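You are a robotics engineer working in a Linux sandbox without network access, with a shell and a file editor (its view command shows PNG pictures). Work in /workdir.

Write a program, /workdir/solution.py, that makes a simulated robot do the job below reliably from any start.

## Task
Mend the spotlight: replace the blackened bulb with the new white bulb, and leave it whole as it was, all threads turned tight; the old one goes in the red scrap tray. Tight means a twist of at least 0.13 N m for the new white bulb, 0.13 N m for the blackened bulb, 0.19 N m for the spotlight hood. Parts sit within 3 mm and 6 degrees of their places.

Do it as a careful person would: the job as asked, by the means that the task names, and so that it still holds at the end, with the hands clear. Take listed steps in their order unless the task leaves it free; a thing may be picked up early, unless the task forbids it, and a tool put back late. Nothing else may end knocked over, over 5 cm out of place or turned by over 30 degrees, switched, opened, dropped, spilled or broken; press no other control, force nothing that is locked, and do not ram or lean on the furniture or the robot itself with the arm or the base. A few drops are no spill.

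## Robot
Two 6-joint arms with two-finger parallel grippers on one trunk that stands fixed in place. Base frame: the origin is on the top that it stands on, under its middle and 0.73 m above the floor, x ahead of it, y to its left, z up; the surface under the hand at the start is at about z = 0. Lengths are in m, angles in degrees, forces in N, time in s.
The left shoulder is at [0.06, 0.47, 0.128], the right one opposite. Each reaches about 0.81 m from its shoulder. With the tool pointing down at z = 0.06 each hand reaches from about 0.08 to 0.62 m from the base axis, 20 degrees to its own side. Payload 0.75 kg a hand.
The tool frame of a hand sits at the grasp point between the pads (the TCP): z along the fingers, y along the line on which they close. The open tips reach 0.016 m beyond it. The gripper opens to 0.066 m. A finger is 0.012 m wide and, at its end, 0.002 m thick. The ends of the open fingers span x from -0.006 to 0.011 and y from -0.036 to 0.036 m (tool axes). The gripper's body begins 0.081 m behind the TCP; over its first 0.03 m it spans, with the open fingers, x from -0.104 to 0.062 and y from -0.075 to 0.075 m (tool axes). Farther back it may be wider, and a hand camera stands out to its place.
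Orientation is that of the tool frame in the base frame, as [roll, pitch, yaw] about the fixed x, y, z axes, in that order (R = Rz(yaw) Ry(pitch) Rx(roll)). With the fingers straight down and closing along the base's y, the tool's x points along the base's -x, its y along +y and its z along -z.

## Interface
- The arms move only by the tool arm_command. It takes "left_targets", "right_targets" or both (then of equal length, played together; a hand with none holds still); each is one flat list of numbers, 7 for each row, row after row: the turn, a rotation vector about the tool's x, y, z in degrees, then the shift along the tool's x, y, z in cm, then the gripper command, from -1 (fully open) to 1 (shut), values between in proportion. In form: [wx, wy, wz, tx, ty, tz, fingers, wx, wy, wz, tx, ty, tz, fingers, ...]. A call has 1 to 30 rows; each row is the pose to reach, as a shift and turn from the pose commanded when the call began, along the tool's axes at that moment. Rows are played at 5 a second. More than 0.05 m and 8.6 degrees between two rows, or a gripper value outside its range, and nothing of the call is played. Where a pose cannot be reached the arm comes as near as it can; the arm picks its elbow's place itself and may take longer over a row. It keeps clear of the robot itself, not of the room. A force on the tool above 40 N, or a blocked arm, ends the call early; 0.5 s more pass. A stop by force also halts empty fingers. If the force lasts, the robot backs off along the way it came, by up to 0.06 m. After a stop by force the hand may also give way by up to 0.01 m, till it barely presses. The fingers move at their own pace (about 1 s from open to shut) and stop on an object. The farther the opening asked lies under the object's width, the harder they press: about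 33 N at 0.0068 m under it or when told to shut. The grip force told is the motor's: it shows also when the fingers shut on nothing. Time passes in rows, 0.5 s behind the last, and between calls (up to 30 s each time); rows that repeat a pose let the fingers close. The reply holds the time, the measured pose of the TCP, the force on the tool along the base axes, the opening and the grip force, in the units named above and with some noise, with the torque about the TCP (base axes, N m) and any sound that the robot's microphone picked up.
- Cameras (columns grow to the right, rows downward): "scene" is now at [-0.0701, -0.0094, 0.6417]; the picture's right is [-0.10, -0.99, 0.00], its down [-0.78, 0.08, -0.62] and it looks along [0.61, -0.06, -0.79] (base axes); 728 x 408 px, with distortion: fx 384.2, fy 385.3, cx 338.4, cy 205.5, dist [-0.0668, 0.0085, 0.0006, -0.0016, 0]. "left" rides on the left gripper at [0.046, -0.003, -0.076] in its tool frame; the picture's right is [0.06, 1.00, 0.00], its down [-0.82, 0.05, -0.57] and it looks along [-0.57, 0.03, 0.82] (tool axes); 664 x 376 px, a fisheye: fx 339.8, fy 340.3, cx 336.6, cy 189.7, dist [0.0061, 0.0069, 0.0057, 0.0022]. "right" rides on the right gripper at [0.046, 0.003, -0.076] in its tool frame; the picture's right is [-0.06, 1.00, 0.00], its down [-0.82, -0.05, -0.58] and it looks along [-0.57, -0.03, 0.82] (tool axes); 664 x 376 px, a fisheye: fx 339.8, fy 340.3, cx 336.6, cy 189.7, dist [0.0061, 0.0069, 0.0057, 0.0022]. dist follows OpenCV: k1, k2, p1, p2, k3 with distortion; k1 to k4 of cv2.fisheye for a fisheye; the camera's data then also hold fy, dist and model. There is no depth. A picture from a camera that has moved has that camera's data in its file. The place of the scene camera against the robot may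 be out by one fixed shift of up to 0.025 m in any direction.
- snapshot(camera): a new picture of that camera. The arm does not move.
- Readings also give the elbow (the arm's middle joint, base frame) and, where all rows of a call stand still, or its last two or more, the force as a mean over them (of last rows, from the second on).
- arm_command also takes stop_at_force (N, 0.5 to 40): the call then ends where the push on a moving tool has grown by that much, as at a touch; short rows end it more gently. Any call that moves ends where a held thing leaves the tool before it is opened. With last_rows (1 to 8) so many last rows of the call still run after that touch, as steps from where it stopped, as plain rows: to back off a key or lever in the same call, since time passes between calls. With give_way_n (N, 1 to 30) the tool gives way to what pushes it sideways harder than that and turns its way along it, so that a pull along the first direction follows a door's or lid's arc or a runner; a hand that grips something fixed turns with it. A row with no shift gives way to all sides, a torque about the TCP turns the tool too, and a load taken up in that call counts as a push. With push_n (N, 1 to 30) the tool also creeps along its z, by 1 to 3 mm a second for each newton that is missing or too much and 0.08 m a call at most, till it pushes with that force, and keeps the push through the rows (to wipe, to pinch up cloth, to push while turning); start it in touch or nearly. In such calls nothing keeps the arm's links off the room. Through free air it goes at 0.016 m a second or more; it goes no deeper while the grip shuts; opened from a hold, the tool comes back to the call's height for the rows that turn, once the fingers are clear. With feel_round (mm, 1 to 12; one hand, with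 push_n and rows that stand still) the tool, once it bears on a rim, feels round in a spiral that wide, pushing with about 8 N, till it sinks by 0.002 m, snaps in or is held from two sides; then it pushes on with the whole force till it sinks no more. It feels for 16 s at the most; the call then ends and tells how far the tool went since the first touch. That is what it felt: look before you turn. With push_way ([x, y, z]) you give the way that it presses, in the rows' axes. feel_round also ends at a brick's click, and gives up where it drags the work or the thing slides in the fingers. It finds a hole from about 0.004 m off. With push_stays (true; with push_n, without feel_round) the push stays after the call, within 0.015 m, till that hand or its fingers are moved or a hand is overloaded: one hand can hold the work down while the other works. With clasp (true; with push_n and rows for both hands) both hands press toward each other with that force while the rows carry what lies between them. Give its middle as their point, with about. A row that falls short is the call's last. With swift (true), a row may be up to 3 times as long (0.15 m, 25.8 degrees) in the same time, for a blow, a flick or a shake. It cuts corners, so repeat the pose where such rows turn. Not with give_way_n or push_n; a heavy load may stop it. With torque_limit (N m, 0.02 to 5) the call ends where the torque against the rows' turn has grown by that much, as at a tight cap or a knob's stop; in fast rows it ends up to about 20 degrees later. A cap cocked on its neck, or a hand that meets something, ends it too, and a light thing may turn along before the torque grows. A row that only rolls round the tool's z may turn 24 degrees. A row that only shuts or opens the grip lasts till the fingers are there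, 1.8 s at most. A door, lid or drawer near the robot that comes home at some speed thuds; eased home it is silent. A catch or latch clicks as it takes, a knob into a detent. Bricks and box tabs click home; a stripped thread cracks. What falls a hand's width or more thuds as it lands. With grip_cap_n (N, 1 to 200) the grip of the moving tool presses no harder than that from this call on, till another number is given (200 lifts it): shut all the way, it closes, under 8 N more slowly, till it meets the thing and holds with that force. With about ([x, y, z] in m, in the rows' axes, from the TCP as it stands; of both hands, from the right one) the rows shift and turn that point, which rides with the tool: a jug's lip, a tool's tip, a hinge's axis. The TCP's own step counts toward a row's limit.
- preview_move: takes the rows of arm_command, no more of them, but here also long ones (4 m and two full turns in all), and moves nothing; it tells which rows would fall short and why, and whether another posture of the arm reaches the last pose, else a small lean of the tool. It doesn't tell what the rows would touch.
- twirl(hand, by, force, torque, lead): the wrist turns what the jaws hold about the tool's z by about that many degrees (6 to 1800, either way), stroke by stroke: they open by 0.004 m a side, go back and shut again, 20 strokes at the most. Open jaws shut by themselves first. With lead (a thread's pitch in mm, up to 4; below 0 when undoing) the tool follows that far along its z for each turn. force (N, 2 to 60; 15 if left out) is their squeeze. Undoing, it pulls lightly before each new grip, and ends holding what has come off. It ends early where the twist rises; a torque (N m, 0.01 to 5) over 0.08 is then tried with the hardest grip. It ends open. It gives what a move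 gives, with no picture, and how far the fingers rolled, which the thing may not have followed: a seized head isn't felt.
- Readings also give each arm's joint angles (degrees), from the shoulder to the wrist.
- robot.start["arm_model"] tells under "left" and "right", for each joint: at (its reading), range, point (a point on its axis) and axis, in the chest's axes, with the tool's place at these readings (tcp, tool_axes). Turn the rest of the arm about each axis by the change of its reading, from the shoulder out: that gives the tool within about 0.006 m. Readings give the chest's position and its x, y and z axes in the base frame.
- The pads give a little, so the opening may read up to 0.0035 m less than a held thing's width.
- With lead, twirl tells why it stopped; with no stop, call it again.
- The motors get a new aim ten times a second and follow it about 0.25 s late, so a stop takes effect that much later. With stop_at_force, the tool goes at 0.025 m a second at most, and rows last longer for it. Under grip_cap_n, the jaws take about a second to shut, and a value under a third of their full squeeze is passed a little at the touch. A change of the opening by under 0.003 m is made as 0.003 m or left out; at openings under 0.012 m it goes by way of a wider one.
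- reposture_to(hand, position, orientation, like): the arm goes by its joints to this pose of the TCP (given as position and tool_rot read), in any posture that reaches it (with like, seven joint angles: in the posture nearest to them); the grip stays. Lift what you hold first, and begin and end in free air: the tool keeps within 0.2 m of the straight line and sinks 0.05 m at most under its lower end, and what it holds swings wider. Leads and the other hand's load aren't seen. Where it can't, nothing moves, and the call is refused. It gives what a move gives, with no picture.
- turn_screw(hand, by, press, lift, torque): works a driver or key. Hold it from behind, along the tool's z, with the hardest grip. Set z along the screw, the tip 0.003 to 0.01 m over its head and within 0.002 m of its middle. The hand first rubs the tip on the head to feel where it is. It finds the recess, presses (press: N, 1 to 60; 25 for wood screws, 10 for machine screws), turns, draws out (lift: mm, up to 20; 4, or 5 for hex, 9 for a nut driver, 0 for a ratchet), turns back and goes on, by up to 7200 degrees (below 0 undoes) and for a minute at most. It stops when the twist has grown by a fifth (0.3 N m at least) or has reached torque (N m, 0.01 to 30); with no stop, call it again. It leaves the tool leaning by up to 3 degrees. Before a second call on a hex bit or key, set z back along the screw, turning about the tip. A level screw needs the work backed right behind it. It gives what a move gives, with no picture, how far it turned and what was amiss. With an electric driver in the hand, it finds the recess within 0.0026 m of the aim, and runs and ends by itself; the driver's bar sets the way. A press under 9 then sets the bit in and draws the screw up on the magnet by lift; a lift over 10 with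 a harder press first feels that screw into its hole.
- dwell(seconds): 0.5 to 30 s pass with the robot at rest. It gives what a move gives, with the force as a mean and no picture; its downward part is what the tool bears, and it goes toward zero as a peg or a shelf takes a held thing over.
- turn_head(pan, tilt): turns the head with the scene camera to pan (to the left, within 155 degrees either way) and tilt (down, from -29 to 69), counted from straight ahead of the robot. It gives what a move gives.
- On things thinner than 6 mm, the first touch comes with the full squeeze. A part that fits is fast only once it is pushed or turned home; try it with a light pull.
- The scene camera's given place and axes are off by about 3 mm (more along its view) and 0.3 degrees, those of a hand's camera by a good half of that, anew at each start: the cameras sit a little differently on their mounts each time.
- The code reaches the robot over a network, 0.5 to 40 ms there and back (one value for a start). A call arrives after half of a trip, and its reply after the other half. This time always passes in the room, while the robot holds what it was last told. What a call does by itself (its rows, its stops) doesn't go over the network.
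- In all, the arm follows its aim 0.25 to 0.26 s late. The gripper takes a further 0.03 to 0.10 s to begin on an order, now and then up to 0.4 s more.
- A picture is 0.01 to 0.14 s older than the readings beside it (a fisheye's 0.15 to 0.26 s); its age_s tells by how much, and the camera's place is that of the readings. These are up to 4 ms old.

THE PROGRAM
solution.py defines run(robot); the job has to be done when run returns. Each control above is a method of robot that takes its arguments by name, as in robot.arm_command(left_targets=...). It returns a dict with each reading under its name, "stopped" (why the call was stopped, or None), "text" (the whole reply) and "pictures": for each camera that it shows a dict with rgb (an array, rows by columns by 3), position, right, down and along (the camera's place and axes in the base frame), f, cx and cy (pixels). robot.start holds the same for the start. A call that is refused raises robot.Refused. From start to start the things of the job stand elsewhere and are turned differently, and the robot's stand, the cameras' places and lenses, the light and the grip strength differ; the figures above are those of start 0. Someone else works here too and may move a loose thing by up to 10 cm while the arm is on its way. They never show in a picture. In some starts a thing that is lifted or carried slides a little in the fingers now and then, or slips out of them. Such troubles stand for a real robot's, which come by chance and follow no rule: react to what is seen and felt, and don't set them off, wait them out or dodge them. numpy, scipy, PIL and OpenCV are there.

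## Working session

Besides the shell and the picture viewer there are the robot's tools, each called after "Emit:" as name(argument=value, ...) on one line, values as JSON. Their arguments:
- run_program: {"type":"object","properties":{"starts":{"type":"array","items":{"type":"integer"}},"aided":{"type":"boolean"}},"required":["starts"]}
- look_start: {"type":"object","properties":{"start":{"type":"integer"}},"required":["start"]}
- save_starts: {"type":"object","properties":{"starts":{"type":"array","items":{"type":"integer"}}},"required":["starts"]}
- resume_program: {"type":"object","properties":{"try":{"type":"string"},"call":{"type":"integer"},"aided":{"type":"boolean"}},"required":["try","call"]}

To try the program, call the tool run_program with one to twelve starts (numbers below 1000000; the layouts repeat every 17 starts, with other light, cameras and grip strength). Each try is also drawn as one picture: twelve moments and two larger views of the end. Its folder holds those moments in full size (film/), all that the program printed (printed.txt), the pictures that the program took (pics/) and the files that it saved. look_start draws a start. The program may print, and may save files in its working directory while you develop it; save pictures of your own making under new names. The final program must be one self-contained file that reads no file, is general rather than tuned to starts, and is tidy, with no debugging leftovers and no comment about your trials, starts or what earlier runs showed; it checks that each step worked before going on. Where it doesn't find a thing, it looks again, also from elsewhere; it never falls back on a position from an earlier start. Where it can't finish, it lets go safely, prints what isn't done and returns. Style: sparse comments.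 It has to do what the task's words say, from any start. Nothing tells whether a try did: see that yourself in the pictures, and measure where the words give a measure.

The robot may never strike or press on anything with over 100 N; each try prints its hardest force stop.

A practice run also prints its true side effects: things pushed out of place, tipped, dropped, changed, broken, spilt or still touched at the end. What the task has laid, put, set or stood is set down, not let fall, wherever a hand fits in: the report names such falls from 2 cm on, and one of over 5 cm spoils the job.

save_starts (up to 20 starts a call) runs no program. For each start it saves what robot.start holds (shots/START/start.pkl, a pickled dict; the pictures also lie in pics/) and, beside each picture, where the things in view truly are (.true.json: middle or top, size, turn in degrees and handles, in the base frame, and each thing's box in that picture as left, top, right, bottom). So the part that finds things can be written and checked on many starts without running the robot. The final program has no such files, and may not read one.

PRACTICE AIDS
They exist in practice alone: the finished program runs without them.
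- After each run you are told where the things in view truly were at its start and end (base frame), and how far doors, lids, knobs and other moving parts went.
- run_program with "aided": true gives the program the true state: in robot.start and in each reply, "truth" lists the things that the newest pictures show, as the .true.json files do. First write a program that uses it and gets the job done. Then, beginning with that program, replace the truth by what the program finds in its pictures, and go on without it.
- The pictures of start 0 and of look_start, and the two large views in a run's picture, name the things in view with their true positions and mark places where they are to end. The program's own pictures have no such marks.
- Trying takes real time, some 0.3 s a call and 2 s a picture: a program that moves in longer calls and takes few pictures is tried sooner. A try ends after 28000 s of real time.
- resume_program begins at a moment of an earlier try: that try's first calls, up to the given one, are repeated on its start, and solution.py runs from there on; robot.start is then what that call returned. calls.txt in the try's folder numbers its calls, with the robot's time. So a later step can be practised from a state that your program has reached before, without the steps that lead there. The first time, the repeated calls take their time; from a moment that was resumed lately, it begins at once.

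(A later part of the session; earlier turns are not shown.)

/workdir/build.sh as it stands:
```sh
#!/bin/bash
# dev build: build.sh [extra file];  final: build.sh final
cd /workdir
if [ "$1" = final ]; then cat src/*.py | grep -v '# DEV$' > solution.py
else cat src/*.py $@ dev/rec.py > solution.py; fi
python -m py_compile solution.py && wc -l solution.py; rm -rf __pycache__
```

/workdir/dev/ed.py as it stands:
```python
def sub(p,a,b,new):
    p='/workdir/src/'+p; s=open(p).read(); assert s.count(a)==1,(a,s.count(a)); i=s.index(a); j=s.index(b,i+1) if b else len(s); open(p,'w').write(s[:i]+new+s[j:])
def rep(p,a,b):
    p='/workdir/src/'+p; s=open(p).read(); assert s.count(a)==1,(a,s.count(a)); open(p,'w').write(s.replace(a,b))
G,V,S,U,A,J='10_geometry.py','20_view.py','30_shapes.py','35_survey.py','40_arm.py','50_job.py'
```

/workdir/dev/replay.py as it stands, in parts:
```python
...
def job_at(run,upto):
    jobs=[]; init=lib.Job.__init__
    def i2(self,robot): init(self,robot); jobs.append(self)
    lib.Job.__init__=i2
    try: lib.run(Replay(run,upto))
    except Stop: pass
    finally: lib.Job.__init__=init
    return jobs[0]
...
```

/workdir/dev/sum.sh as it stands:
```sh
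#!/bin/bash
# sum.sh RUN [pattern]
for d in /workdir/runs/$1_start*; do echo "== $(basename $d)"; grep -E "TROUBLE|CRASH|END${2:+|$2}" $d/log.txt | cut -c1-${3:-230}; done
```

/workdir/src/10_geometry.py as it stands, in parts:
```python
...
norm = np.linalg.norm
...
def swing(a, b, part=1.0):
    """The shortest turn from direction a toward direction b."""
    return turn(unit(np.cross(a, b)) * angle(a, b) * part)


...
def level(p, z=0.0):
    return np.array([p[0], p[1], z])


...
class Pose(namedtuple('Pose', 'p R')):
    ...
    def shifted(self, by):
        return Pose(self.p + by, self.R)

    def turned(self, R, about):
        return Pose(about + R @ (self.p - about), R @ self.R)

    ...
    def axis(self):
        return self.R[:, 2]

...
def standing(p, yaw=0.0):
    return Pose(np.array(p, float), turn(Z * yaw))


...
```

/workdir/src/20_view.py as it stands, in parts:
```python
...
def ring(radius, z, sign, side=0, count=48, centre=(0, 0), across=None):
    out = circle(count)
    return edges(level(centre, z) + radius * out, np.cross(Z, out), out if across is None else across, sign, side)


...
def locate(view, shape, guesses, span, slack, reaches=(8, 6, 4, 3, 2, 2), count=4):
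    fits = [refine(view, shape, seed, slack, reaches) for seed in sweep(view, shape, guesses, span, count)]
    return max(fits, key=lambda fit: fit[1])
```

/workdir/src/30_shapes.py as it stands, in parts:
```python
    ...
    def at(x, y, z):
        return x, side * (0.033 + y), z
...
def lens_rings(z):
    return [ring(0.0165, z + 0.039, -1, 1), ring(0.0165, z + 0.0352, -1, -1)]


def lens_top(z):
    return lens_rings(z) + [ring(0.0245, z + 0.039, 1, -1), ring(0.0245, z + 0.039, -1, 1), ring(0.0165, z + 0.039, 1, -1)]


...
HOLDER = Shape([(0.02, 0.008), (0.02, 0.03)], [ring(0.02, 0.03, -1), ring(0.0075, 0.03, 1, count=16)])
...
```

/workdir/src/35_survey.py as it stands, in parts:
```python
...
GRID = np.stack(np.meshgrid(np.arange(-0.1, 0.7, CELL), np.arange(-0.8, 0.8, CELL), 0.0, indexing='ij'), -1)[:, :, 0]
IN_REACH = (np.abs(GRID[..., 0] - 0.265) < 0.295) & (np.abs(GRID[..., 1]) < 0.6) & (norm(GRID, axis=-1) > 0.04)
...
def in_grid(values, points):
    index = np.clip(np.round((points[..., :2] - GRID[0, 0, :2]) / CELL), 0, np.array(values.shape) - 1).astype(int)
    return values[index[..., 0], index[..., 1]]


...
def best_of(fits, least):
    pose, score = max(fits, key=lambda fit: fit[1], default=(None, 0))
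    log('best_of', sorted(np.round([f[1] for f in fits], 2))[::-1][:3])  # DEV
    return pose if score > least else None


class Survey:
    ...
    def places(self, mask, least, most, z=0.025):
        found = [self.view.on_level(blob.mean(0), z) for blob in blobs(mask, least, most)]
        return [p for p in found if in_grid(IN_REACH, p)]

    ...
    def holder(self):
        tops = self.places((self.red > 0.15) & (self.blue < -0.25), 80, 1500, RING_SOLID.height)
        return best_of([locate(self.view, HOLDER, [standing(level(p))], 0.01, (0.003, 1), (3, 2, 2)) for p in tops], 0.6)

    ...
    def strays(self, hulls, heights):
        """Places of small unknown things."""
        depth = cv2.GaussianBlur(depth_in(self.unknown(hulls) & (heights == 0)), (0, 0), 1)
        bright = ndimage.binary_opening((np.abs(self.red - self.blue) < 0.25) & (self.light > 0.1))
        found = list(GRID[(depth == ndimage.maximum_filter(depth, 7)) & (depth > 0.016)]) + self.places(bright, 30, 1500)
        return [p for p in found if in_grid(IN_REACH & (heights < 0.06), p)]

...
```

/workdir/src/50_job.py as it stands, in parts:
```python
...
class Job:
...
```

```bash
cd /workdir/dev && python - <<'E'
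from ed import *
rep(S,"    return lens_rings(z) + [ring(0.0245, z + 0.039, 1, -1), ring(0.0245, z + 0.039, -1, 1), ring(0.0165, z + 0.039, 1, -1)]",
"    top = z + 0.039\n    return lens_rings(z) + [ring(0.0245, top, 1, -1), ring(0.0245, top, -1, 1), ring(0.0165, top, 1, -1)]")
rep(U,"        return best_of([locate(self.view, HOLDER, [standing(level(p))], 0.01, (0.003, 1), (3, 2, 2)) for p in tops], 0.6)",
"        fits = [locate(self.view, HOLDER, [standing(level(p))], 0.01, (0.003, 1), (3, 2, 2)) for p in tops]\n        return best_of(fits, 0.6)")
rep(U,"""        found = list(GRID[(depth == ndimage.maximum_filter(depth, 7)) & (depth > 0.016)]) + self.places(bright, 30, 1500)
        return [p for p in found if in_grid(IN_REACH & (heights < 0.06), p)]""",
"""        found = [*GRID[(depth == ndimage.maximum_filter(depth, 7)) & (depth > 0.016)], *self.places(bright, 30, 1500)]
        return [p for p in found if in_grid(IN_REACH & (heights < 0.06), p)]""")
E
cd .. && ./build.sh
```

```text
1587 solution.py
```

Emit:
run_program(starts=[0,4,52,59,61,62,63,64,65,66,67,68], aided=true)

```text
start 0: the program ran to its end; ended at 605 s after 473 calls; force stops 0; side effects: none; picture: runs/032_start0/film.png
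truly, at the start (base frame, m): swivel spotlight middle [0.333, -0.043, 0.034], turned -86.0 degrees; frosted lens middle [0.288, -0.046, 0.099], turned -86.0 degrees; new white bulb middle [0.183, -0.178, 0.019], turned -165.0 degrees; spotlight hood middle [0.288, -0.046, 0.086], turned -86.0 degrees; dud tray top [0.21, 0.185, 0.004], turned -92.0 degrees; bulb board middle [0.242, -0.212, 0.015], turned -88.0 degrees; red scrap tray middle [0.21, 0.185, 0.015], turned -92.0 degrees; leaflet middle [0.56, 0.01, 0.133], turned -91.0 degrees
truly, at the end (base frame, m): swivel spotlight middle [0.331, -0.044, 0.034], turned -85.0 degrees; frosted lens middle [0.287, -0.048, 0.099], turned -84.0 degrees; new white bulb middle [0.287, -0.048, 0.058], turned 144.0 degrees; spotlight hood middle [0.287, -0.048, 0.086], turned -92.0 degrees; blackened bulb middle [0.212, 0.2, 0.019], turned -16.0 degrees; dud tray top [0.211, 0.185, 0.004], turned -92.0 degrees; yellow napkin middle [0.287, 0.592, 0.023], its own corners [[0.274, 0.602, 0.007], [0.323, 0.527, 0.005], [0.292, 0.556, 0.046], [0.3, 0.644, 0.005]], 15% lying open; white linen tub middle [0.3, 0.595, 0.015], turned -90.0 degrees; bulb board middle [0.242, -0.212, 0.015], turned -88.0 degrees; red scrap tray middle [0.211, 0.185, 0.015], turned -92.0 degrees

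start 4: the program ran to its end; ended at 674 s after 553 calls; force stops 0; side effects: none; picture: runs/032_start4/film.png
truly, at the start (base frame, m): swivel spotlight middle [0.16, 0.169, 0.034], turned -112.0 degrees; frosted lens middle [0.118, 0.186, 0.099], turned -112.0 degrees; new white bulb middle [0.289, -0.043, 0.023], turned 82.0 degrees; spotlight hood middle [0.118, 0.186, 0.086], turned -112.0 degrees; dud tray top [0.272, 0.414, 0.004], turned -72.0 degrees; red scrap tray middle [0.272, 0.414, 0.015], turned -72.0 degrees
truly, at the end (base frame, m): swivel spotlight middle [0.158, 0.172, 0.034], turned -114.0 degrees; frosted lens middle [0.117, 0.19, 0.099], turned -112.0 degrees; spotlight hood middle [0.117, 0.19, 0.086], turned -135.0 degrees; blackened bulb middle [0.263, 0.409, 0.019], turned -87.0 degrees; dud tray top [0.272, 0.414, 0.004], turned -72.0 degrees; red scrap tray middle [0.272, 0.414, 0.015], turned -72.0 degrees; yellow napkin middle [0.287, 0.792, 0.023], its own corners [[0.274, 0.802, 0.007], [0.323, 0.727, 0.005], [0.292, 0.756, 0.046], [0.3, 0.844, 0.005]], 15% lying open; white linen tub middle [0.3, 0.795, 0.015], turned -90.0 degrees

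start 52: the program ran to its end; ended at 783 s after 612 calls; force stops 0; side effects: none; picture: runs/032_start52/film.png
truly, at the start (base frame, m): swivel spotlight middle [0.165, -0.058, 0.034], turned -90.0 degrees; frosted lens middle [0.12, -0.058, 0.099], turned -90.0 degrees; new white bulb middle [0.215, -0.256, 0.018], turned -43.0 degrees; spotlight hood middle [0.12, -0.058, 0.086], turned -90.0 degrees; dud tray top [0.287, 0.208, 0.004], turned -95.0 degrees; bulb board middle [0.271, -0.258, 0.015], turned -74.0 degrees; red scrap tray middle [0.287, 0.208, 0.015], turned -95.0 degrees; leaflet middle [0.56, 0.023, 0.133], turned -106.0 degrees
truly, at the end (base frame, m): swivel spotlight middle [0.165, -0.058, 0.034], turned -90.0 degrees; frosted lens middle [0.12, -0.059, 0.099], turned -89.0 degrees; spotlight hood middle [0.12, -0.058, 0.086], turned -94.0 degrees; blackened bulb middle [0.286, 0.23, 0.019], turned -76.0 degrees; dud tray top [0.287, 0.208, 0.004], turned -95.0 degrees; yellow napkin middle [0.287, 0.592, 0.023], its own corners [[0.274, 0.602, 0.007], [0.323, 0.527, 0.005], [0.292, 0.556, 0.046], [0.3, 0.644, 0.005]], 15% lying open; white linen tub middle [0.3, 0.595, 0.015], turned -90.0 degrees; bulb board middle [0.271, -0.258, 0.015], turned -74.0 degrees; red scrap tray middle [0.287, 0.208, 0.015], turned -95.0 degrees
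Trying to screw the new bulb in: the spotlight is not where it was
Trying to screw the new bulb in: the spotlight is not where it was

start 59: the program ran to its end; ended at 756 s after 511 calls; force stops 0; side effects: none; picture: runs/032_start59/film.png
truly, at the start (base frame, m): swivel spotlight middle [0.27, -0.098, 0.034], turned -107.0 degrees; frosted lens middle [0.227, -0.085, 0.099], turned -107.0 degrees; new white bulb middle [0.243, -0.289, 0.023], turned 81.0 degrees; spotlight hood middle [0.227, -0.085, 0.086], turned -107.0 degrees; dud tray top [0.246, 0.11, 0.004], turned -82.0 degrees; yellow napkin middle [0.287, 0.542, 0.023], its own corners [[0.274, 0.552, 0.007], [0.323, 0.477, 0.005], [0.292, 0.506, 0.046], [0.3, 0.594, 0.005]], 15% lying open; white linen tub middle [0.3, 0.545, 0.015], turned -90.0 degrees; bulb board middle [0.277, -0.283, 0.015], turned -79.0 degrees; leaflet middle [0.539, -0.099, 0.133], turned -81.0 degrees
truly, at the end (base frame, m): swivel spotlight middle [0.269, -0.099, 0.034], turned -106.0 degrees; reflector collar middle [0.226, -0.085, 0.082], turned -105.0 degrees; frosted lens middle [0.226, -0.085, 0.099], turned -106.0 degrees; new white bulb middle [0.226, -0.086, 0.058], turned -7.0 degrees; spotlight hood middle [0.007, -0.192, 0.026], turned -133.0 degrees; blackened bulb middle [0.235, 0.117, 0.019], turned 9.0 degrees; dud tray top [0.246, 0.111, 0.004], turned -82.0 degrees; yellow napkin middle [0.287, 0.542, 0.023], its own corners [[0.274, 0.552, 0.007], [0.323, 0.477, 0.005], [0.292, 0.506, 0.046], [0.3, 0.594, 0.005]], 15% lying open; white linen tub middle [0.3, 0.545, 0.015], turned -90.0 degrees; bulb board middle [0.277, -0.283, 0.015], turned -79.0 degrees;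 red scrap tray middle [0.246, 0.111, 0.015], turned -82.0 degrees
Trying to screw the hood on: the right arm was stopped: stopped in row 5 (right hand): the held thing left the tool; the commanded pose is now the measured one
Trying to screw the hood on: the hood is not where it was
Trying to screw the hood on: the hood is not where it was
Trying to screw the hood on: the hood is not where it was
Trying to screw the hood on: the hood is not where it was
Trying to screw the hood on: the hood is not where it was
Not done: screw the hood on, clear the hands

start 61: the program ran to its end; ended at 696 s after 569 calls; force stops 0; side effects: none; picture: runs/032_start61/film.png
truly, at the start (base frame, m): swivel spotlight middle [0.321, -0.035, 0.034], turned -93.0 degrees; frosted lens middle [0.276, -0.032, 0.099], turned -93.0 degrees; new white bulb middle [0.215, -0.262, 0.018], turned 46.0 degrees; spotlight hood middle [0.276, -0.032, 0.086], turned -93.0 degrees; dud tray top [0.291, 0.182, 0.004], turned -121.0 degrees; bulb board middle [0.254, -0.228, 0.015], turned -60.0 degrees; red scrap tray middle [0.291, 0.182, 0.015], turned -121.0 degrees; leaflet middle [0.565, 0.008, 0.133], turned -96.0 degrees
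truly, at the end (base frame, m): swivel spotlight middle [0.32, -0.036, 0.034], turned -93.0 degrees; frosted lens middle [0.276, -0.034, 0.099], turned -93.0 degrees; new white bulb middle [0.275, -0.034, 0.058], turned 90.0 degrees; spotlight hood middle [0.275, -0.034, 0.086], turned -98.0 degrees; blackened bulb middle [0.288, 0.19, 0.019], turned -17.0 degrees; dud tray top [0.291, 0.183, 0.004], turned -121.0 degrees; yellow napkin middle [0.287, 0.592, 0.023], its own corners [[0.274, 0.602, 0.007], [0.323, 0.527, 0.005], [0.292, 0.556, 0.046], [0.3, 0.644, 0.005]], 15% lying open; white linen tub middle [0.3, 0.595, 0.015], turned -90.0 degrees; bulb board middle [0.255, -0.227, 0.015], turned -60.0 degrees; red scrap tray middle [0.291, 0.183, 0.015], turned -121.0 degrees

start 62: the program ran to its end; ended at 632 s after 496 calls; force stops 0; side effects: none; picture: runs/032_start62/film.png
truly, at the start (base frame, m): swivel spotlight middle [0.201, 0.021, 0.034], turned -69.0 degrees; frosted lens middle [0.159, 0.005, 0.099], turned -69.0 degrees; new white bulb middle [0.278, -0.204, 0.023], turned -124.0 degrees; spotlight hood middle [0.159, 0.005, 0.086], turned -69.0 degrees; dud tray top [0.286, 0.254, 0.004], turned -81.0 degrees; red scrap tray middle [0.286, 0.254, 0.015], turned -81.0 degrees; bulb board middle [0.243, -0.189, 0.015], turned -56.0 degrees; leaflet middle [0.547, -0.1, 0.133], turned -106.0 degrees
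truly, at the end (base frame, m): swivel spotlight middle [0.197, 0.023, 0.034], turned -71.0 degrees; frosted lens middle [0.155, 0.008, 0.099], turned -69.0 degrees; spotlight hood middle [0.155, 0.008, 0.086], turned -69.0 degrees; blackened bulb middle [0.302, 0.294, 0.019], turned -113.0 degrees; dud tray top [0.286, 0.254, 0.004], turned -81.0 degrees; yellow napkin middle [0.287, 0.642, 0.023], its own corners [[0.274, 0.652, 0.007], [0.323, 0.577, 0.005], [0.292, 0.606, 0.046], [0.3, 0.694, 0.005]], 15% lying open; white linen tub middle [0.3, 0.645, 0.015], turned -90.0 degrees; red scrap tray middle [0.286, 0.254, 0.015], turned -81.0 degrees; bulb board middle [0.242, -0.19, 0.015], turned -55.0 degrees

start 63: the program ran to its end; ended at 593 s after 493 calls; force stops 0; side effects: none; picture: runs/032_start63/film.png
truly, at the start (base frame, m): swivel spotlight middle [0.179, -0.137, 0.034], turned -65.0 degrees; frosted lens middle [0.138, -0.156, 0.099], turned -65.0 degrees; new white bulb middle [0.211, -0.383, 0.019], turned -115.0 degrees; spotlight hood middle [0.138, -0.156, 0.086], turned -65.0 degrees; dud tray top [0.246, 0.094, 0.004], turned -94.0 degrees; yellow napkin middle [0.287, 0.492, 0.023], its own corners [[0.274, 0.502, 0.007], [0.323, 0.427, 0.005], [0.292, 0.456, 0.046], [0.3, 0.544, 0.005]], 15% lying open; white linen tub middle [0.3, 0.495, 0.015], turned -90.0 degrees; bulb board middle [0.254, -0.318, 0.015], turned -87.0 degrees; leaflet middle [0.543, -0.097, 0.133], turned -94.0 degrees
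truly, at the end (base frame, m): swivel spotlight middle [0.179, -0.137, 0.034], turned -65.0 degrees; frosted lens middle [0.139, -0.156, 0.099], turned -150.0 degrees; new white bulb middle [0.138, -0.156, 0.058], turned -85.0 degrees; spotlight hood middle [0.138, -0.156, 0.086], turned -68.0 degrees; blackened bulb middle [0.242, 0.111, 0.019], turned 8.0 degrees; dud tray top [0.246, 0.094, 0.004], turned -94.0 degrees; yellow napkin middle [0.287, 0.492, 0.023], its own corners [[0.274, 0.502, 0.007], [0.323, 0.427, 0.005], [0.292, 0.456, 0.046], [0.3, 0.544, 0.005]], 15% lying open; white linen tub middle [0.3, 0.495, 0.015], turned -90.0 degrees; bulb board middle [0.254, -0.318, 0.015], turned -87.0 degrees

start 64: the program ran to its end; ended at 633 s after 515 calls; force stops 0; side effects: none; picture: runs/032_start64/film.png
truly, at the start (base frame, m): swivel spotlight middle [0.349, 0.013, 0.034], turned -91.0 degrees; frosted lens middle [0.304, 0.013, 0.099], turned -91.0 degrees; new white bulb middle [0.195, -0.236, 0.015], turned -120.0 degrees; spotlight hood middle [0.304, 0.013, 0.086], turned -91.0 degrees; dud tray top [0.296, 0.212, 0.004], turned -63.0 degrees; bulb board middle [0.225, -0.156, 0.015], turned -112.0 degrees; red scrap tray middle [0.296, 0.212, 0.015], turned -63.0 degrees; leaflet middle [0.581, 0.007, 0.133], turned -94.0 degrees
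truly, at the end (base frame, m): swivel spotlight middle [0.346, 0.015, 0.034], turned -93.0 degrees; frosted lens middle [0.301, 0.018, 0.099], turned -93.0 degrees; spotlight hood middle [0.301, 0.017, 0.086], turned -95.0 degrees; blackened bulb middle [0.298, 0.233, 0.019], turned -103.0 degrees; dud tray top [0.296, 0.212, 0.004], turned -63.0 degrees; yellow napkin middle [0.287, 0.642, 0.023], its own corners [[0.274, 0.652, 0.007], [0.323, 0.577, 0.005], [0.292, 0.606, 0.046], [0.3, 0.694, 0.005]], 15% lying open; white linen tub middle [0.3, 0.645, 0.015], turned -90.0 degrees; red scrap tray middle [0.296, 0.212, 0.015], turned -63.0 degrees; bulb board middle [0.225, -0.156, 0.015], turned -112.0 degrees

start 65: the program ran to its end; ended at 582 s after 469 calls; force stops 0; side effects: none; picture: runs/032_start65/film.png
truly, at the start (base frame, m): swivel spotlight middle [0.315, -0.026, 0.034], turned -69.0 degrees; frosted lens middle [0.273, -0.043, 0.099], turned -69.0 degrees; new white bulb middle [0.262, -0.157, 0.015], turned -65.0 degrees; spotlight hood middle [0.273, -0.043, 0.086], turned -69.0 degrees; dud tray top [0.235, 0.195, 0.004], turned -88.0 degrees; red scrap tray middle [0.235, 0.195, 0.015], turned -88.0 degrees; bulb board middle [0.229, -0.25, 0.015], turned -125.0 degrees; leaflet middle [0.605, -0.061, 0.133], turned -89.0 degrees
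truly, at the end (base frame, m): swivel spotlight middle [0.314, -0.028, 0.034], turned -68.0 degrees; frosted lens middle [0.272, -0.045, 0.099], turned -66.0 degrees; new white bulb middle [0.272, -0.045, 0.058], turned 15.0 degrees; spotlight hood middle [0.272, -0.045, 0.086], turned -76.0 degrees; blackened bulb middle [0.243, 0.21, 0.019], turned -28.0 degrees; dud tray top [0.235, 0.196, 0.004], turned -88.0 degrees; yellow napkin middle [0.287, 0.592, 0.023], its own corners [[0.274, 0.602, 0.007], [0.323, 0.527, 0.005], [0.292, 0.556, 0.046], [0.3, 0.644, 0.005]], 15% lying open; white linen tub middle [0.3, 0.595, 0.015], turned -90.0 degrees; bulb board middle [0.229, -0.25, 0.015], turned -125.0 degrees; red scrap tray middle [0.235, 0.196, 0.015], turned -88.0 degrees

start 66: the program ran to its end; ended at 591 s after 474 calls; force stops 0; side effects: none; picture: runs/032_start66/film.png
truly, at the start (base frame, m): swivel spotlight middle [0.223, -0.041, 0.034], turned -74.0 degrees; frosted lens middle [0.18, -0.053, 0.099], turned -74.0 degrees; new white bulb middle [0.234, -0.264, 0.019], turned -101.0 degrees; spotlight hood middle [0.18, -0.053, 0.086], turned -74.0 degrees; dud tray top [0.233, 0.189, 0.004], turned -109.0 degrees; bulb board middle [0.282, -0.244, 0.015], turned -86.0 degrees; leaflet middle [0.579, 0.003, 0.133], turned -94.0 degrees; red scrap tray middle [0.233, 0.189, 0.015], turned -109.0 degrees
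truly, at the end (base frame, m): swivel spotlight middle [0.222, -0.042, 0.034], turned -73.0 degrees; frosted lens middle [0.179, -0.055, 0.099], turned -75.0 degrees; new white bulb middle [0.179, -0.055, 0.058], turned -26.0 degrees; spotlight hood middle [0.179, -0.055, 0.086], turned -83.0 degrees; blackened bulb middle [0.221, 0.205, 0.019], turned -32.0 degrees; dud tray top [0.233, 0.19, 0.004], turned -109.0 degrees; yellow napkin middle [0.287, 0.592, 0.023], its own corners [[0.274, 0.602, 0.007], [0.323, 0.527, 0.005], [0.292, 0.556, 0.046], [0.3, 0.644, 0.005]], 15% lying open; white linen tub middle [0.3, 0.595, 0.015], turned -90.0 degrees; bulb board middle [0.282, -0.244, 0.015], turned -86.0 degrees; red scrap tray middle [0.233, 0.19, 0.015], turned -109.0 degrees

start 67: the program ran to its end; ended at 646 s after 521 calls; force stops 0; side effects: none; picture: runs/032_start67/film.png
truly, at the start (base frame, m): swivel spotlight middle [0.301, 0.002, 0.034], turned -81.0 degrees; frosted lens middle [0.257, -0.005, 0.099], turned -81.0 degrees; new white bulb middle [0.386, -0.273, 0.015], turned -99.0 degrees; spotlight hood middle [0.257, -0.005, 0.086], turned -81.0 degrees; dud tray top [0.284, 0.24, 0.004], turned -83.0 degrees; bulb board middle [0.25, -0.193, 0.015], turned -79.0 degrees; leaflet middle [0.564, -0.029, 0.133], turned -96.0 degrees; red scrap tray middle [0.284, 0.24, 0.015], turned -83.0 degrees
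truly, at the end (base frame, m): swivel spotlight middle [0.3, 0.0, 0.034], turned -79.0 degrees; frosted lens middle [0.256, -0.008, 0.099], turned -81.0 degrees; spotlight hood middle [0.255, -0.008, 0.086], turned -88.0 degrees; blackened bulb middle [0.275, 0.244, 0.019], turned -14.0 degrees; dud tray top [0.284, 0.24, 0.004], turned -83.0 degrees; yellow napkin middle [0.287, 0.642, 0.023], its own corners [[0.274, 0.652, 0.007], [0.323, 0.577, 0.005], [0.292, 0.606, 0.046], [0.3, 0.694, 0.005]], 15% lying open; white linen tub middle [0.3, 0.645, 0.015], turned -90.0 degrees; red scrap tray middle [0.284, 0.24, 0.015], turned -83.0 degrees; bulb board middle [0.25, -0.193, 0.015], turned -79.0 degrees

start 68: the program ran to its end; ended at 625 s after 485 calls; force stops 0; side effects: none; picture: runs/032_start68/film.png
truly, at the start (base frame, m): swivel spotlight middle [0.333, -0.043, 0.034], turned -86.0 degrees; frosted lens middle [0.288, -0.046, 0.099], turned -86.0 degrees; new white bulb middle [0.183, -0.178, 0.019], turned -165.0 degrees; spotlight hood middle [0.288, -0.046, 0.086], turned -86.0 degrees; dud tray top [0.21, 0.185, 0.004], turned -92.0 degrees; bulb board middle [0.242, -0.212, 0.015], turned -88.0 degrees; red scrap tray middle [0.21, 0.185, 0.015], turned -92.0 degrees; leaflet middle [0.56, 0.01, 0.133], turned -91.0 degrees
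truly, at the end (base frame, m): swivel spotlight middle [0.33, -0.046, 0.034], turned -84.0 degrees; frosted lens middle [0.285, -0.051, 0.099], turned -86.0 degrees; new white bulb middle [0.285, -0.051, 0.058], turned 146.0 degrees; spotlight hood middle [0.285, -0.051, 0.086], turned -90.0 degrees; blackened bulb middle [0.199, 0.199, 0.019], turned -6.0 degrees; dud tray top [0.21, 0.185, 0.004], turned -92.0 degrees; yellow napkin middle [0.287, 0.592, 0.023], its own corners [[0.274, 0.602, 0.007], [0.323, 0.527, 0.005], [0.292, 0.556, 0.046], [0.3, 0.644, 0.005]], 15% lying open; white linen tub middle [0.3, 0.595, 0.015], turned -90.0 degrees; bulb board middle [0.242, -0.212, 0.015], turned -88.0 degrees; red scrap tray middle [0.21, 0.185, 0.015], turned -92.0 degrees
```

```bash
cd /workdir; dev/sum.sh 032 | grep -B1 TROUBLE | cut -c1-200; grep -vE "settle|trim|feel|roll" runs/032_start59/log.txt | awk '{c=substr($1,2)+0; if (c>=375) print}' | cut -c1-170 | head -70
```

```text
== 032_start52
c266 p29 t373 TROUBLE screw the new bulb in the spotlight is not where it was mount:1413 stand_bulb:1365 sight_lamp_past:1083
c286 p32 t413 TROUBLE screw the new bulb in the spotlight is not where it was mount:1413 stand_bulb:1365 sight_lamp_past:1083
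--
== 032_start59
c377 p43 t500 TROUBLE screw the hood on the right arm was stopped: stopped in row 5 (right hand): the held thing left the tool; the commanded pose is now the measured one mount:1413 slip_over:1420 fet
c397 p47 t537 TROUBLE screw the hood on the hood is not where it was mount:1413 slip_over:1420 fetch:1289 pick_up:1256 grasp:1166 close_in:1145 sight_loose:1104
c421 p51 t583 TROUBLE screw the hood on the hood is not where it was mount:1413 slip_over:1420 fetch:1289 pick_up:1256 grasp:1166 close_in:1145 sight_loose:1104
c445 p55 t629 TROUBLE screw the hood on the hood is not where it was mount:1413 slip_over:1420 fetch:1289 pick_up:1256 grasp:1166 close_in:1145 sight_loose:1104
c469 p59 t675 TROUBLE screw the hood on the hood is not where it was mount:1413 slip_over:1420 fetch:1289 pick_up:1256 grasp:1166 close_in:1145 sight_loose:1104
c494 p63 t722 TROUBLE screw the hood on the hood is not where it was mount:1413 slip_over:1420 fetch:1289 pick_up:1256 grasp:1166 close_in:1145 sight_loose:1104
c375 p43 t496 shut hood 0.0564 [-0.1  1.1 -0.1] [ 0.373 -0.106  0.49 ]
c377 p43 t500 REPLY stopped in row 5 (right hand): the held thing left the tool; the commanded pose is now the measured one []
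c377 p43 t500 TROUBLE screw the hood on the right arm was stopped: stopped in row 5 (right hand): the held thing left the tool; the commanded pose is now the measured one
c384 p44 t511 best_of [0.91 0.35 0.32]
c384 p44 t511 tray [0.13  0.142]
c384 p44 t511 best_of [0.98]
c384 p44 t511 survey [ 0.222 -0.077  0.   ] -16.36 [0.239 0.124 0.   ] [ 0.273 -0.275 -0.001]
c388 p45 t519 on lamp hood 0.4918 0.8552 0.3284
c388 p45 t519 candidate 0.6905 [-0.001 -0.185  0.02 ]
c388 p45 t519 candidate 0.3348 [ 0.299 -0.124  0.029]
c392 p46 t527 inspect hood 0.6895 [-0.003 -0.181  0.02 ] 108.4 179.4
c392 p46 t527 pick hood right 0 [-inf]
c392 p46 t527 pick hood right -128 [-inf -inf -inf -inf -inf -inf -inf -inf -4.817 -4.292 -inf -inf -inf -inf -inf -inf -inf -inf -3.405 -3.747 -4.144 -inf -inf -inf -inf
c397 p47 t537 sight hood 0.2841 [  -5.8 -191.5   51. ] [-2.7 -9.8 -1.4] 178.2
c397 p47 t537 TROUBLE screw the hood on the hood is not where it was mount:1413 slip_over:1420 fetch:1289 pick_up:1256 grasp:1166 close_in:1145 sight_loose:1104
c407 p48 t557 best_of [0.91 0.38 0.31]
c407 p48 t557 tray [0.13  0.142]
c407 p48 t557 best_of [0.98 0.07]
c407 p48 t557 survey [ 0.222 -0.077  0.   ] -16.36 [0.239 0.124 0.   ] [ 0.273 -0.275 -0.001]
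c412 p49 t565 on lamp hood 0.495 0.8693 0.3293
c412 p49 t565 candidate 0.636 [-0.001 -0.184  0.021]
c412 p49 t565 candidate 0.3373 [ 0.299 -0.124  0.03 ]
c416 p50 t573 inspect hood 0.6873 [-0.003 -0.182  0.02 ] 125.3 179.5
c416 p50 t573 pick hood right 0 [-inf]
c416 p50 t573 pick hood right -128 [-inf -inf -inf -inf -inf -inf -inf -inf -4.889 -4.359 -inf -inf -inf -inf -inf -inf -inf -inf -3.408 -3.748 -4.143 -inf -inf -inf -inf
c421 p51 t583 sight hood 0.3132 [   1.6 -184.1   50.4] [ 4.9 -2.1 -1.5] 177.3
c421 p51 t583 TROUBLE screw the hood on the hood is not where it was mount:1413 slip_over:1420 fetch:1289 pick_up:1256 grasp:1166 close_in:1145 sight_loose:1104
c431 p52 t603 best_of [0.91 0.37 0.31]
c431 p52 t603 tray [0.13  0.142]
c431 p52 t603 best_of [0.98 0.08]
c431 p52 t603 survey [ 0.222 -0.077  0.   ] -16.35 [0.239 0.124 0.   ] [ 0.272 -0.274  0.   ]
c436 p53 t611 on lamp hood 0.4876 0.8743 0.3218
c436 p53 t611 candidate 0.6878 [-0.001 -0.185  0.02 ]
c436 p53 t611 candidate 0.3816 [ 0.299 -0.124  0.03 ]
c440 p54 t620 inspect hood 0.7116 [-0.004 -0.181  0.02 ] 124.2 179.3
c440 p54 t620 pick hood right 0 [-inf]
c440 p54 t620 pick hood right -128 [-inf -inf -inf -inf -inf -inf -inf -inf -4.881 -4.359 -inf -inf -inf -inf -inf -inf -inf -inf -3.405 -3.747 -4.144 -inf -inf -inf -inf
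c445 p55 t629 sight hood 0.3252 [   0.7 -184.2   49.3] [ 4.  -2.6 -2.6] 176
c445 p55 t629 TROUBLE screw the hood on the hood is not where it was mount:1413 slip_over:1420 fetch:1289 pick_up:1256 grasp:1166 close_in:1145 sight_loose:1104
c455 p56 t649 best_of [0.92 0.39 0.32]
c455 p56 t649 tray [0.13  0.142]
c455 p56 t649 best_of [0.98 0.07]
c455 p56 t649 survey [ 0.222 -0.077  0.   ] -16.38 [0.239 0.124 0.   ] [ 0.273 -0.275 -0.001]
c460 p57 t658 on lamp hood 0.491 0.8704 0.3375
c460 p57 t658 candidate 0.6093 [-0.002 -0.184  0.021]
c460 p57 t658 candidate 0.386 [ 0.299 -0.124  0.029]
c464 p58 t666 inspect hood 0.6842 [-0.003 -0.182  0.02 ] 108.3 179.1
c464 p58 t666 pick hood right 0 [-inf]
c464 p58 t666 pick hood right -128 [-inf -inf -inf -inf -inf -inf -inf -inf -4.813 -4.328 -inf -inf -inf -inf -inf -inf -inf -inf -3.421 -3.767 -4.167 -inf -inf -inf -inf
c469 p59 t675 sight hood 0.304 [   1.1 -184.3   50.2] [ 4.4 -2.2 -1.9] 176.4
c469 p59 t675 TROUBLE screw the hood on the hood is not where it was mount:1413 slip_over:1420 fetch:1289 pick_up:1256 grasp:1166 close_in:1145 sight_loose:1104
c479 p60 t695 best_of [0.91 0.38 0.31]
c479 p60 t695 tray [0.13  0.142]
c479 p60 t695 best_of [0.97 0.1]
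c479 p60 t695 survey [ 0.222 -0.077  0.   ] -16.37 [0.239 0.124 0.   ] [ 0.273 -0.275 -0.001]
c484 p61 t704 on lamp hood 0.4963 0.8592 0.2764
c484 p61 t704 candidate 0.6901 [-0.001 -0.185  0.02 ]
c484 p61 t704 candidate 0.3383 [ 0.299 -0.124  0.029]
c489 p62 t712 inspect hood 0.6742 [-0.003 -0.182  0.02 ] 117.9 179.3
c489 p62 t712 pick hood right 0 [-inf]
c489 p62 t712 pick hood right -128 [-inf -inf -inf -inf -inf -inf -inf -inf -4.843 -4.338 -inf -inf -inf -inf -inf -inf -inf -inf -3.415 -3.758 -4.156 -inf -inf -inf -inf
c494 p63 t722 sight hood 0.3144 [   1.  -183.8   50.1] [ 3.9 -1.9 -2.1] 176.9
c494 p63 t722 TROUBLE screw the hood on the hood is not where it was mount:1413 slip_over:1420 fetch:1289 pick_up:1256 grasp:1166 close_in:1145 sight_loose:1104
c504 p64 t742 best_of [0.91 0.38 0.34]
c504 p64 t742 tray [0.13  0.142]
c504 p64 t742 best_of [0.98 0.09]
c504 p64 t742 survey [ 0.222 -0.077  0.   ] -16.33 [0.239 0.124 0.   ] [ 0.273 -0.275 -0.001]
c509 p65 t750 on lamp hood 0.4929 0.8692 0.2701
c511 p65 t756 END cpu 60.66
```

```bash
cd /workdir/dev && python fits.py 032_start59:43 44 46 47 51 032_start52:29 cols=3 scale=0.85
```

```text
(no output)
```

View /workdir/pics/a.png

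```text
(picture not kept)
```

```bash
cd /workdir; grep -vE "settle|trim|feel|roll|best_of|tray|survey|candidate" runs/032_start52/log.txt | awk '{c=substr($1,2)+0; if (c>=215 && c<=380) print}' | sed 's/-inf /. /g' | cut -c1-150 | awk '!/spot .*-inf/' | head -60
```

```text
c228 p24 t317 held blackened bulb 0.7984 [-2.1  0.3  1.1] 1.702 0.7984 0.8051
c235 p24 t324 touch [0.5 2.3 0.8]
c242 p25 t334 pick new bulb right 54 [. . . . . . . 1.059 1.937 1.97]
c247 p26 t347 sight new bulb 0.5729 [ 227.  -262.    12.7] [-5.9  1.1 -4.6] 83.38
c251 p27 t351 sight new bulb 0.5637 [ 227.6 -262.2   11.5] [ 0.5 -0.2 -1.2] 83.45
c254 p27 t354 shut new bulb 0.0376 [-0.1  0.   2.1] [-0.   0.2 -1.3]
c259 p28 t362 held new bulb 0.6655 [ 0.9 -0.3 -1.3] 0.4168 0.6655 0.6667
c259 p28 t362 lamp 0.7993 [109.9 -44.7  68.1] [106.9 -45.8   0. ] 0.185
c266 p29 t373 held new bulb 0.7165 [ 0.192  0.008 -0.33 ] 0.1106 0.7165 0.7221
c266 p29 t373 lamp 0.3593 [102.9 -50.4  58.9] [106.9 -45.8   0. ] 0.3026
c266 p29 t373 TROUBLE screw the new bulb in the spotlight is not where it was mount:1413 stand_bulb:1365 sight_lamp_past:1083
c279 p31 t402 held new bulb 0.6796 [-0.234  0.008  0.287] 0.2311 0.6796 0.685
c279 p31 t402 lamp 0.7835 [110.  -44.3  68.2] [106.9 -45.8   0. ] 0.1967
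c286 p32 t413 held new bulb 0.7066 [ 0.213  0.042 -0.252] 0.219 0.7066 0.7124
c286 p32 t413 lamp 0.3332 [102.6 -50.3  58.7] [106.9 -45.8   0. ] 0.2471
c286 p32 t413 TROUBLE screw the new bulb in the spotlight is not where it was mount:1413 stand_bulb:1365 sight_lamp_past:1083
c296 p33 t433 spot 74 [ 0.29 -0.46  0.  ] 4.382
c300 p34 t440 held new bulb 0.3988 [-0.5 -0.1  1.6] 0.5047 0.3988 0.3972
c322 p34 t457 touch [ 1.8  1.9 -1.2]
c329 p35 t466 inspect new bulb 0.689 [ 0.273 -0.456  0.019] 3.375 73.15
c329 p35 t466 pick new bulb right 36 [. . . . . 1.682 2.985 2.747 2.51 2.273]
c334 p36 t475 sight new bulb 0.6885 [ 241.1 -457.3    0.9] [-1.4  0.3 -8.5] 73.4
c338 p37 t479 sight new bulb 0.5727 [ 241.8 -457.5    0.8] [ 0.674 -0.233 -0.173] 73.64
c341 p37 t482 shut new bulb 0.0374 [ 0.7 -0.1  0.3] [ 0.486  0.359 -0.766]
c346 p38 t490 held new bulb 0.7297 [ 0.619 -0.158 -0.875] 0.2857 0.7297 0.7291
c346 p38 t490 lamp 0.7913 [110.  -44.7  68.1] [106.9 -45.8   0. ] 0.2111
c353 p39 t500 held new bulb 0.5093 [-0.181  0.35  -0.009] 0.3819 0.5093 0.5203
c353 p39 t500 lamp 0.579 [109.2 -47.3  64. ] [106.9 -45.8   0. ] 0.535
c357 p40 t505 held new bulb 0.4841 [-0.076 -0.072  0.1  ] 0.07254 0.4841 0.4923
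c357 p40 t505 lamp 0.6489 [109.  -47.4  63.9] [106.9 -45.8   0. ] 0.6922
c366 p40 t513 tip [-0.4  0.4 34.5]
c373 p41 t521 lamp+ new bulb 0.7755 6.75 [105.8 -45.8  87.8] -0.07577 0.1267
c377 p42 t525 lamp+ new bulb 0.7419 7.5 [105.6 -45.8  86.9] -0.142 0.218
```

```bash
cd /workdir && for d in runs/029_* runs/032_*; do echo -n "$(basename $d) "; awk '/pick new bulb/{l=$7" "$8} /^c[0-9]+ p[0-9]+ t[0-9]+ lamp [0-9]/{if(l!=""&&!d) s=s" "substr($5,1,4)} / tip /{d=1} END{print l, s}' $d/log.txt; done
```

```text
029_start40 right 48  0.84 0.59 0.64
029_start41 right 36  0.75 0.62 0.63
029_start42 right 48  0.78 0.38 0.69
029_start43 right 42  0.80 0.67 0.68
029_start44 left 36  0.78 0.74 0.67
029_start45 right 36  0.73 0.55 0.59
029_start46 right 36  0.79 0.72 0.78
029_start47 right 36  0.70 0.62 0.63
029_start48 right 54  0.82 0.65 0.55
029_start49 right 42  0.77 0.53 0.57
029_start50 right 42  0.83 0.71 0.68
029_start51 right 48  0.76 0.72 0.70
032_start0 right 48  0.77 0.67 0.69
032_start4 right 42  0.47 0.66 0.67
032_start52 right 36  0.79 0.35 0.78 0.33 0.79 0.57 0.64
032_start59 right 48  0.78 0.63 0.66
032_start61 left 36  0.81 0.71 0.67
032_start62 right 36  0.78 0.67 0.67
032_start63 right 36  0.78 0.64 0.63
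032_start64 right 36  0.78 0.67 0.65
032_start65 right 48  0.83 0.63 0.66
032_start66 right 36  0.76 0.61 0.65
032_start67 right 54  0.79 0.53 0.71
032_start68 right 48  0.75 0.65 0.67
```

```bash
cd /workdir/dev && cat replay.py; sed -n 40,80p lib.py
```

```text
"""job_at(run, call): replays a run's replies through the present code up to a call; gives the Job"""
from lib import *
import lib
class Stop(Exception): pass
class Replay:
    class Refused(Exception): pass
    def __init__(self, run, upto):
        self.d=f'/workdir/runs/{run}'; self.L=load(run); self.i=0; self.upto=upto; self.k=0
        self.fs=sorted([f for f in glob.glob(self.d+'/pics/*.png') if int(os.path.basename(f).split('_')[0])>0],key=lambda f:int(os.path.basename(f).split('_')[0]))
        self.start=self.L[0][2]
    def __getattr__(self,name):
        def call(**kw):
            self.i+=1
            if self.i>self.upto or self.i>=len(self.L): raise Stop()
            n,k,r=self.L[self.i]
            if n!=name: print('diverged at',self.i,n,name); raise Stop()
            r=dict(r)
            if n=='snapshot': r['pictures']={k['camera']:loadpic(self.fs[self.k])}; self.k+=1
            return r
        return call
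VERB=[0]
def _log(*a):
    if VERB[0]: print(*[np.round(x,3) if isinstance(x,(np.ndarray,float,list)) else x for x in a])
lib.log=_log; lib.keep=lib.mark=lambda *a,**k:None; lib.where=lambda e:''
def job_at(run,upto):
    jobs=[]; init=lib.Job.__init__
    def i2(self,robot): init(self,robot); jobs.append(self)
    lib.Job.__init__=i2
    try: lib.run(Replay(run,upto))
    except Stop: pass
    finally: lib.Job.__init__=init
    return jobs[0]
def call_of(run,pat,n=0):
    return int([l for l in open(f'/workdir/runs/{run}/log.txt') if pat in l][n].split()[0][1:])
def start_mounts(s):
    st=pickle.load(open(f'/workdir/shots/{s}/start.pkl','rb')); M={}
    for side in ('left','right'):
        v=View(st['pictures'][side]); v.tool=Pose(np.array(st[side+'_position']),rpy(st[side+'_tool_rot'])); M[side]=mount_of(v)
    return M
def prep(V,M=None):
    M=M or {}
    for v in V:
        if v.side=='scene': continue
        if v.side not in M: M[v.side]=mount_of(v)
        v.p,v.R=v.tool@M[v.side]
        for s in (1,-1): v.blank(v.tool.at(finger_hull(s,v.width)))
    return V
def bundle(make,d,V,reaches=(4,3,2,2),slack=(0.02,5),free=None,prior=.05):
    """refine shape dimensions d (dict, mm) over views having .pose"""
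    d=dict(d); free=free or list(d)
    for reach in reaches:
        S=make({k:x/1000 for k,x in d.items()}); A=np.eye(len(free))*prior; b=np.zeros(len(free)); rs=[]
        Sk=[make({k:(x+0.01*(k==f))/1000 for k,x in d.items()}) for f in free]
        for v in V:
            v.pose,v.sc=refine(v,S,v.pose,slack,(reach,reach))
            P,uv,n,sg=trace(v,S,v.pose); o,g=v.edge_offsets(uv,n,sg,reach); g=g*(sample(v.clear,uv)>.5)
            pull=np.stack([((v.project(P+1e-5*e)-uv)*n).sum(1) for e in np.eye(3)],1)/1e-5
            J=np.hstack([pull,np.cross(P-v.pose.p,pull)]); eye=v.pose.local(v.p); K=[]
            for s2 in Sk:
                E2=np.vstack([s2.marks,s2.contour(eye)]) if s2.outline else s2.marks
                Q=v.pose.at(E2[:,:3]); j=norm(Q[None]-P[:,None],axis=2).argmin(1)
                K.append(np.clip(((v.project(Q[j])-uv)*n).sum(1)/0.01,-8,8)*(norm(Q[j]-P,axis=1)<3e-4))
            w=g/np.sqrt(1+(o/(reach/3))**2); K=np.array(K).T*w[:,None]; J=J*w[:,None]
            K=K-J@np.linalg.lstsq(J,K,rcond=1e-6)[0]; A+=K.T@K; b+=K.T@(o*w); rs+=list(o[g>.4])
        z=np.linalg.solve(A,b)
        for f,x in zip(free,z): d[f]+=x
    sd=np.sqrt(np.diag(np.linalg.inv(A)))
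    print({k:(round(d[k],2),round(float(s),2)) for k,s in zip(free,sd)}.__repr__().replace('np.float64',''),'res',np.median(np.abs(rs)),'share',np.percentile([v.sc for v in V],[0,10,50]).round(2))
    return d
def log(*a): print('  ',*a,end=';')

def mark(*a): pass
def keep(*a): pass
```

```bash
cd /workdir/dev && cat > f4.py <<'E'
from replay import *
import lib
old=lib.Job.sight_loose
def new(self,arm,part,span):
    look=arm.look; box=[]
    arm.look=lambda: box.append(look()) or box[0]
    p0=part.pose
    try: old(self,arm,part,span)
    finally:
        del arm.look
        if box:
            view=box[0]
            flat = not isinstance(part, Bulb) and abs(p0.axis[2]) > 0.995
            guess = p0.turned(swing(p0.axis, Z*np.sign(p0.axis[2])), p0.at(Z * part.waist)) if flat else p0
            slack=(0.004, 0.1 if flat else 5)
            a=locate(view, part.shape, [guess], span, slack)
            b=locate(view, part.shape, [guess.shifted(z*Z) for z in np.linspace(-0.8,0.8,7)*span], span, slack,count=12)
            w=Z*part.waist
            print(f'{part.name[:4]} {a[1]:.2f}>{b[1]:.2f} {np.round(1000*(b[0].at(w)-a[0].at(w)),1)}' if norm(b[0].at(w)-a[0].at(w))>0.0007 else f'{part.name[:4]}={a[1]:.2f}',end='; ')
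lib.Job.sight_loose=new
for r in sys.argv[1:]:
    print(r,end=' '); job_at(r,9999); print()
E
(python f4.py 032_start59 032_start52 032_start0 032_start4 032_start61 032_start62 > /tmp/a.txt &  python f4.py 032_start63 032_start64 032_start65 032_start66 032_start67 032_start68 > /tmp/b.txt; wait); cat /tmp/a.txt /tmp/b.txt
```

```text
032_start59 new =0.59; new =0.58; lens=0.75; lens=0.68; hood=0.78; hood=0.74; Trying to screw the hood on: the right arm was stopped: stopped in row 5 (right hand): the held thing left the tool; the commanded pose is now the measured one
hood 0.25>0.62 [-11.6  -5.7  -8. ]; Trying to screw the hood on: the hood is not where it was
hood 0.27>0.61 [-2.1 -1.8 -6.2]; Trying to screw the hood on: the hood is not where it was
hood 0.27>0.61 [-1.9 -1.6 -5.9]; Trying to screw the hood on: the hood is not where it was
hood 0.27>0.58 [-1.6 -1.5 -5.6]; Trying to screw the hood on: the hood is not where it was
hood 0.26>0.58 [-1.9 -1.6 -6. ]; Trying to screw the hood on: the hood is not where it was
Not done: screw the hood on, clear the hands

032_start52 new =0.57; new =0.56; Trying to screw the new bulb in: the spotlight is not where it was
Trying to screw the new bulb in: the spotlight is not where it was
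new  0.69>0.70 [-0.2  0.  -0.7]; new =0.57; lens=0.73; lens=0.65; hood=0.79; hood=0.72; 
032_start0 new =0.59; new =0.49; lens=0.75; lens=0.67; hood=0.79; hood=0.72; 
032_start4 new =0.69; new =0.68; lens=0.81; lens=0.77; hood=0.79; hood=0.75; 
032_start61 new =0.65; new =0.66; new =0.64; new =0.56; lens=0.74; lens=0.68; hood=0.79; hood=0.76; 
032_start62 new =0.75; new =0.72; lens=0.82; lens=0.77; hood=0.73; hood=0.72; 
032_start63 new =0.73; new =0.63; lens=0.83; lens=0.76; hood=0.79; hood=0.76; 
032_start64 new =0.76; new =0.63; lens=0.75; lens=0.72; hood=0.74; hood=0.75; 
032_start65 new =0.62; new =0.71; lens=0.75; lens=0.71; hood=0.81; hood=0.73; 
032_start66 new =0.75; new =0.71; lens=0.80; lens=0.74; hood=0.73; hood=0.72; 
032_start67 new =0.71; new =0.60; lens=0.78; lens=0.79; hood=0.80; hood=0.73; 
032_start68 new =0.54; new =0.46; lens=0.73; lens=0.65; hood=0.74; hood=0.67; 
```

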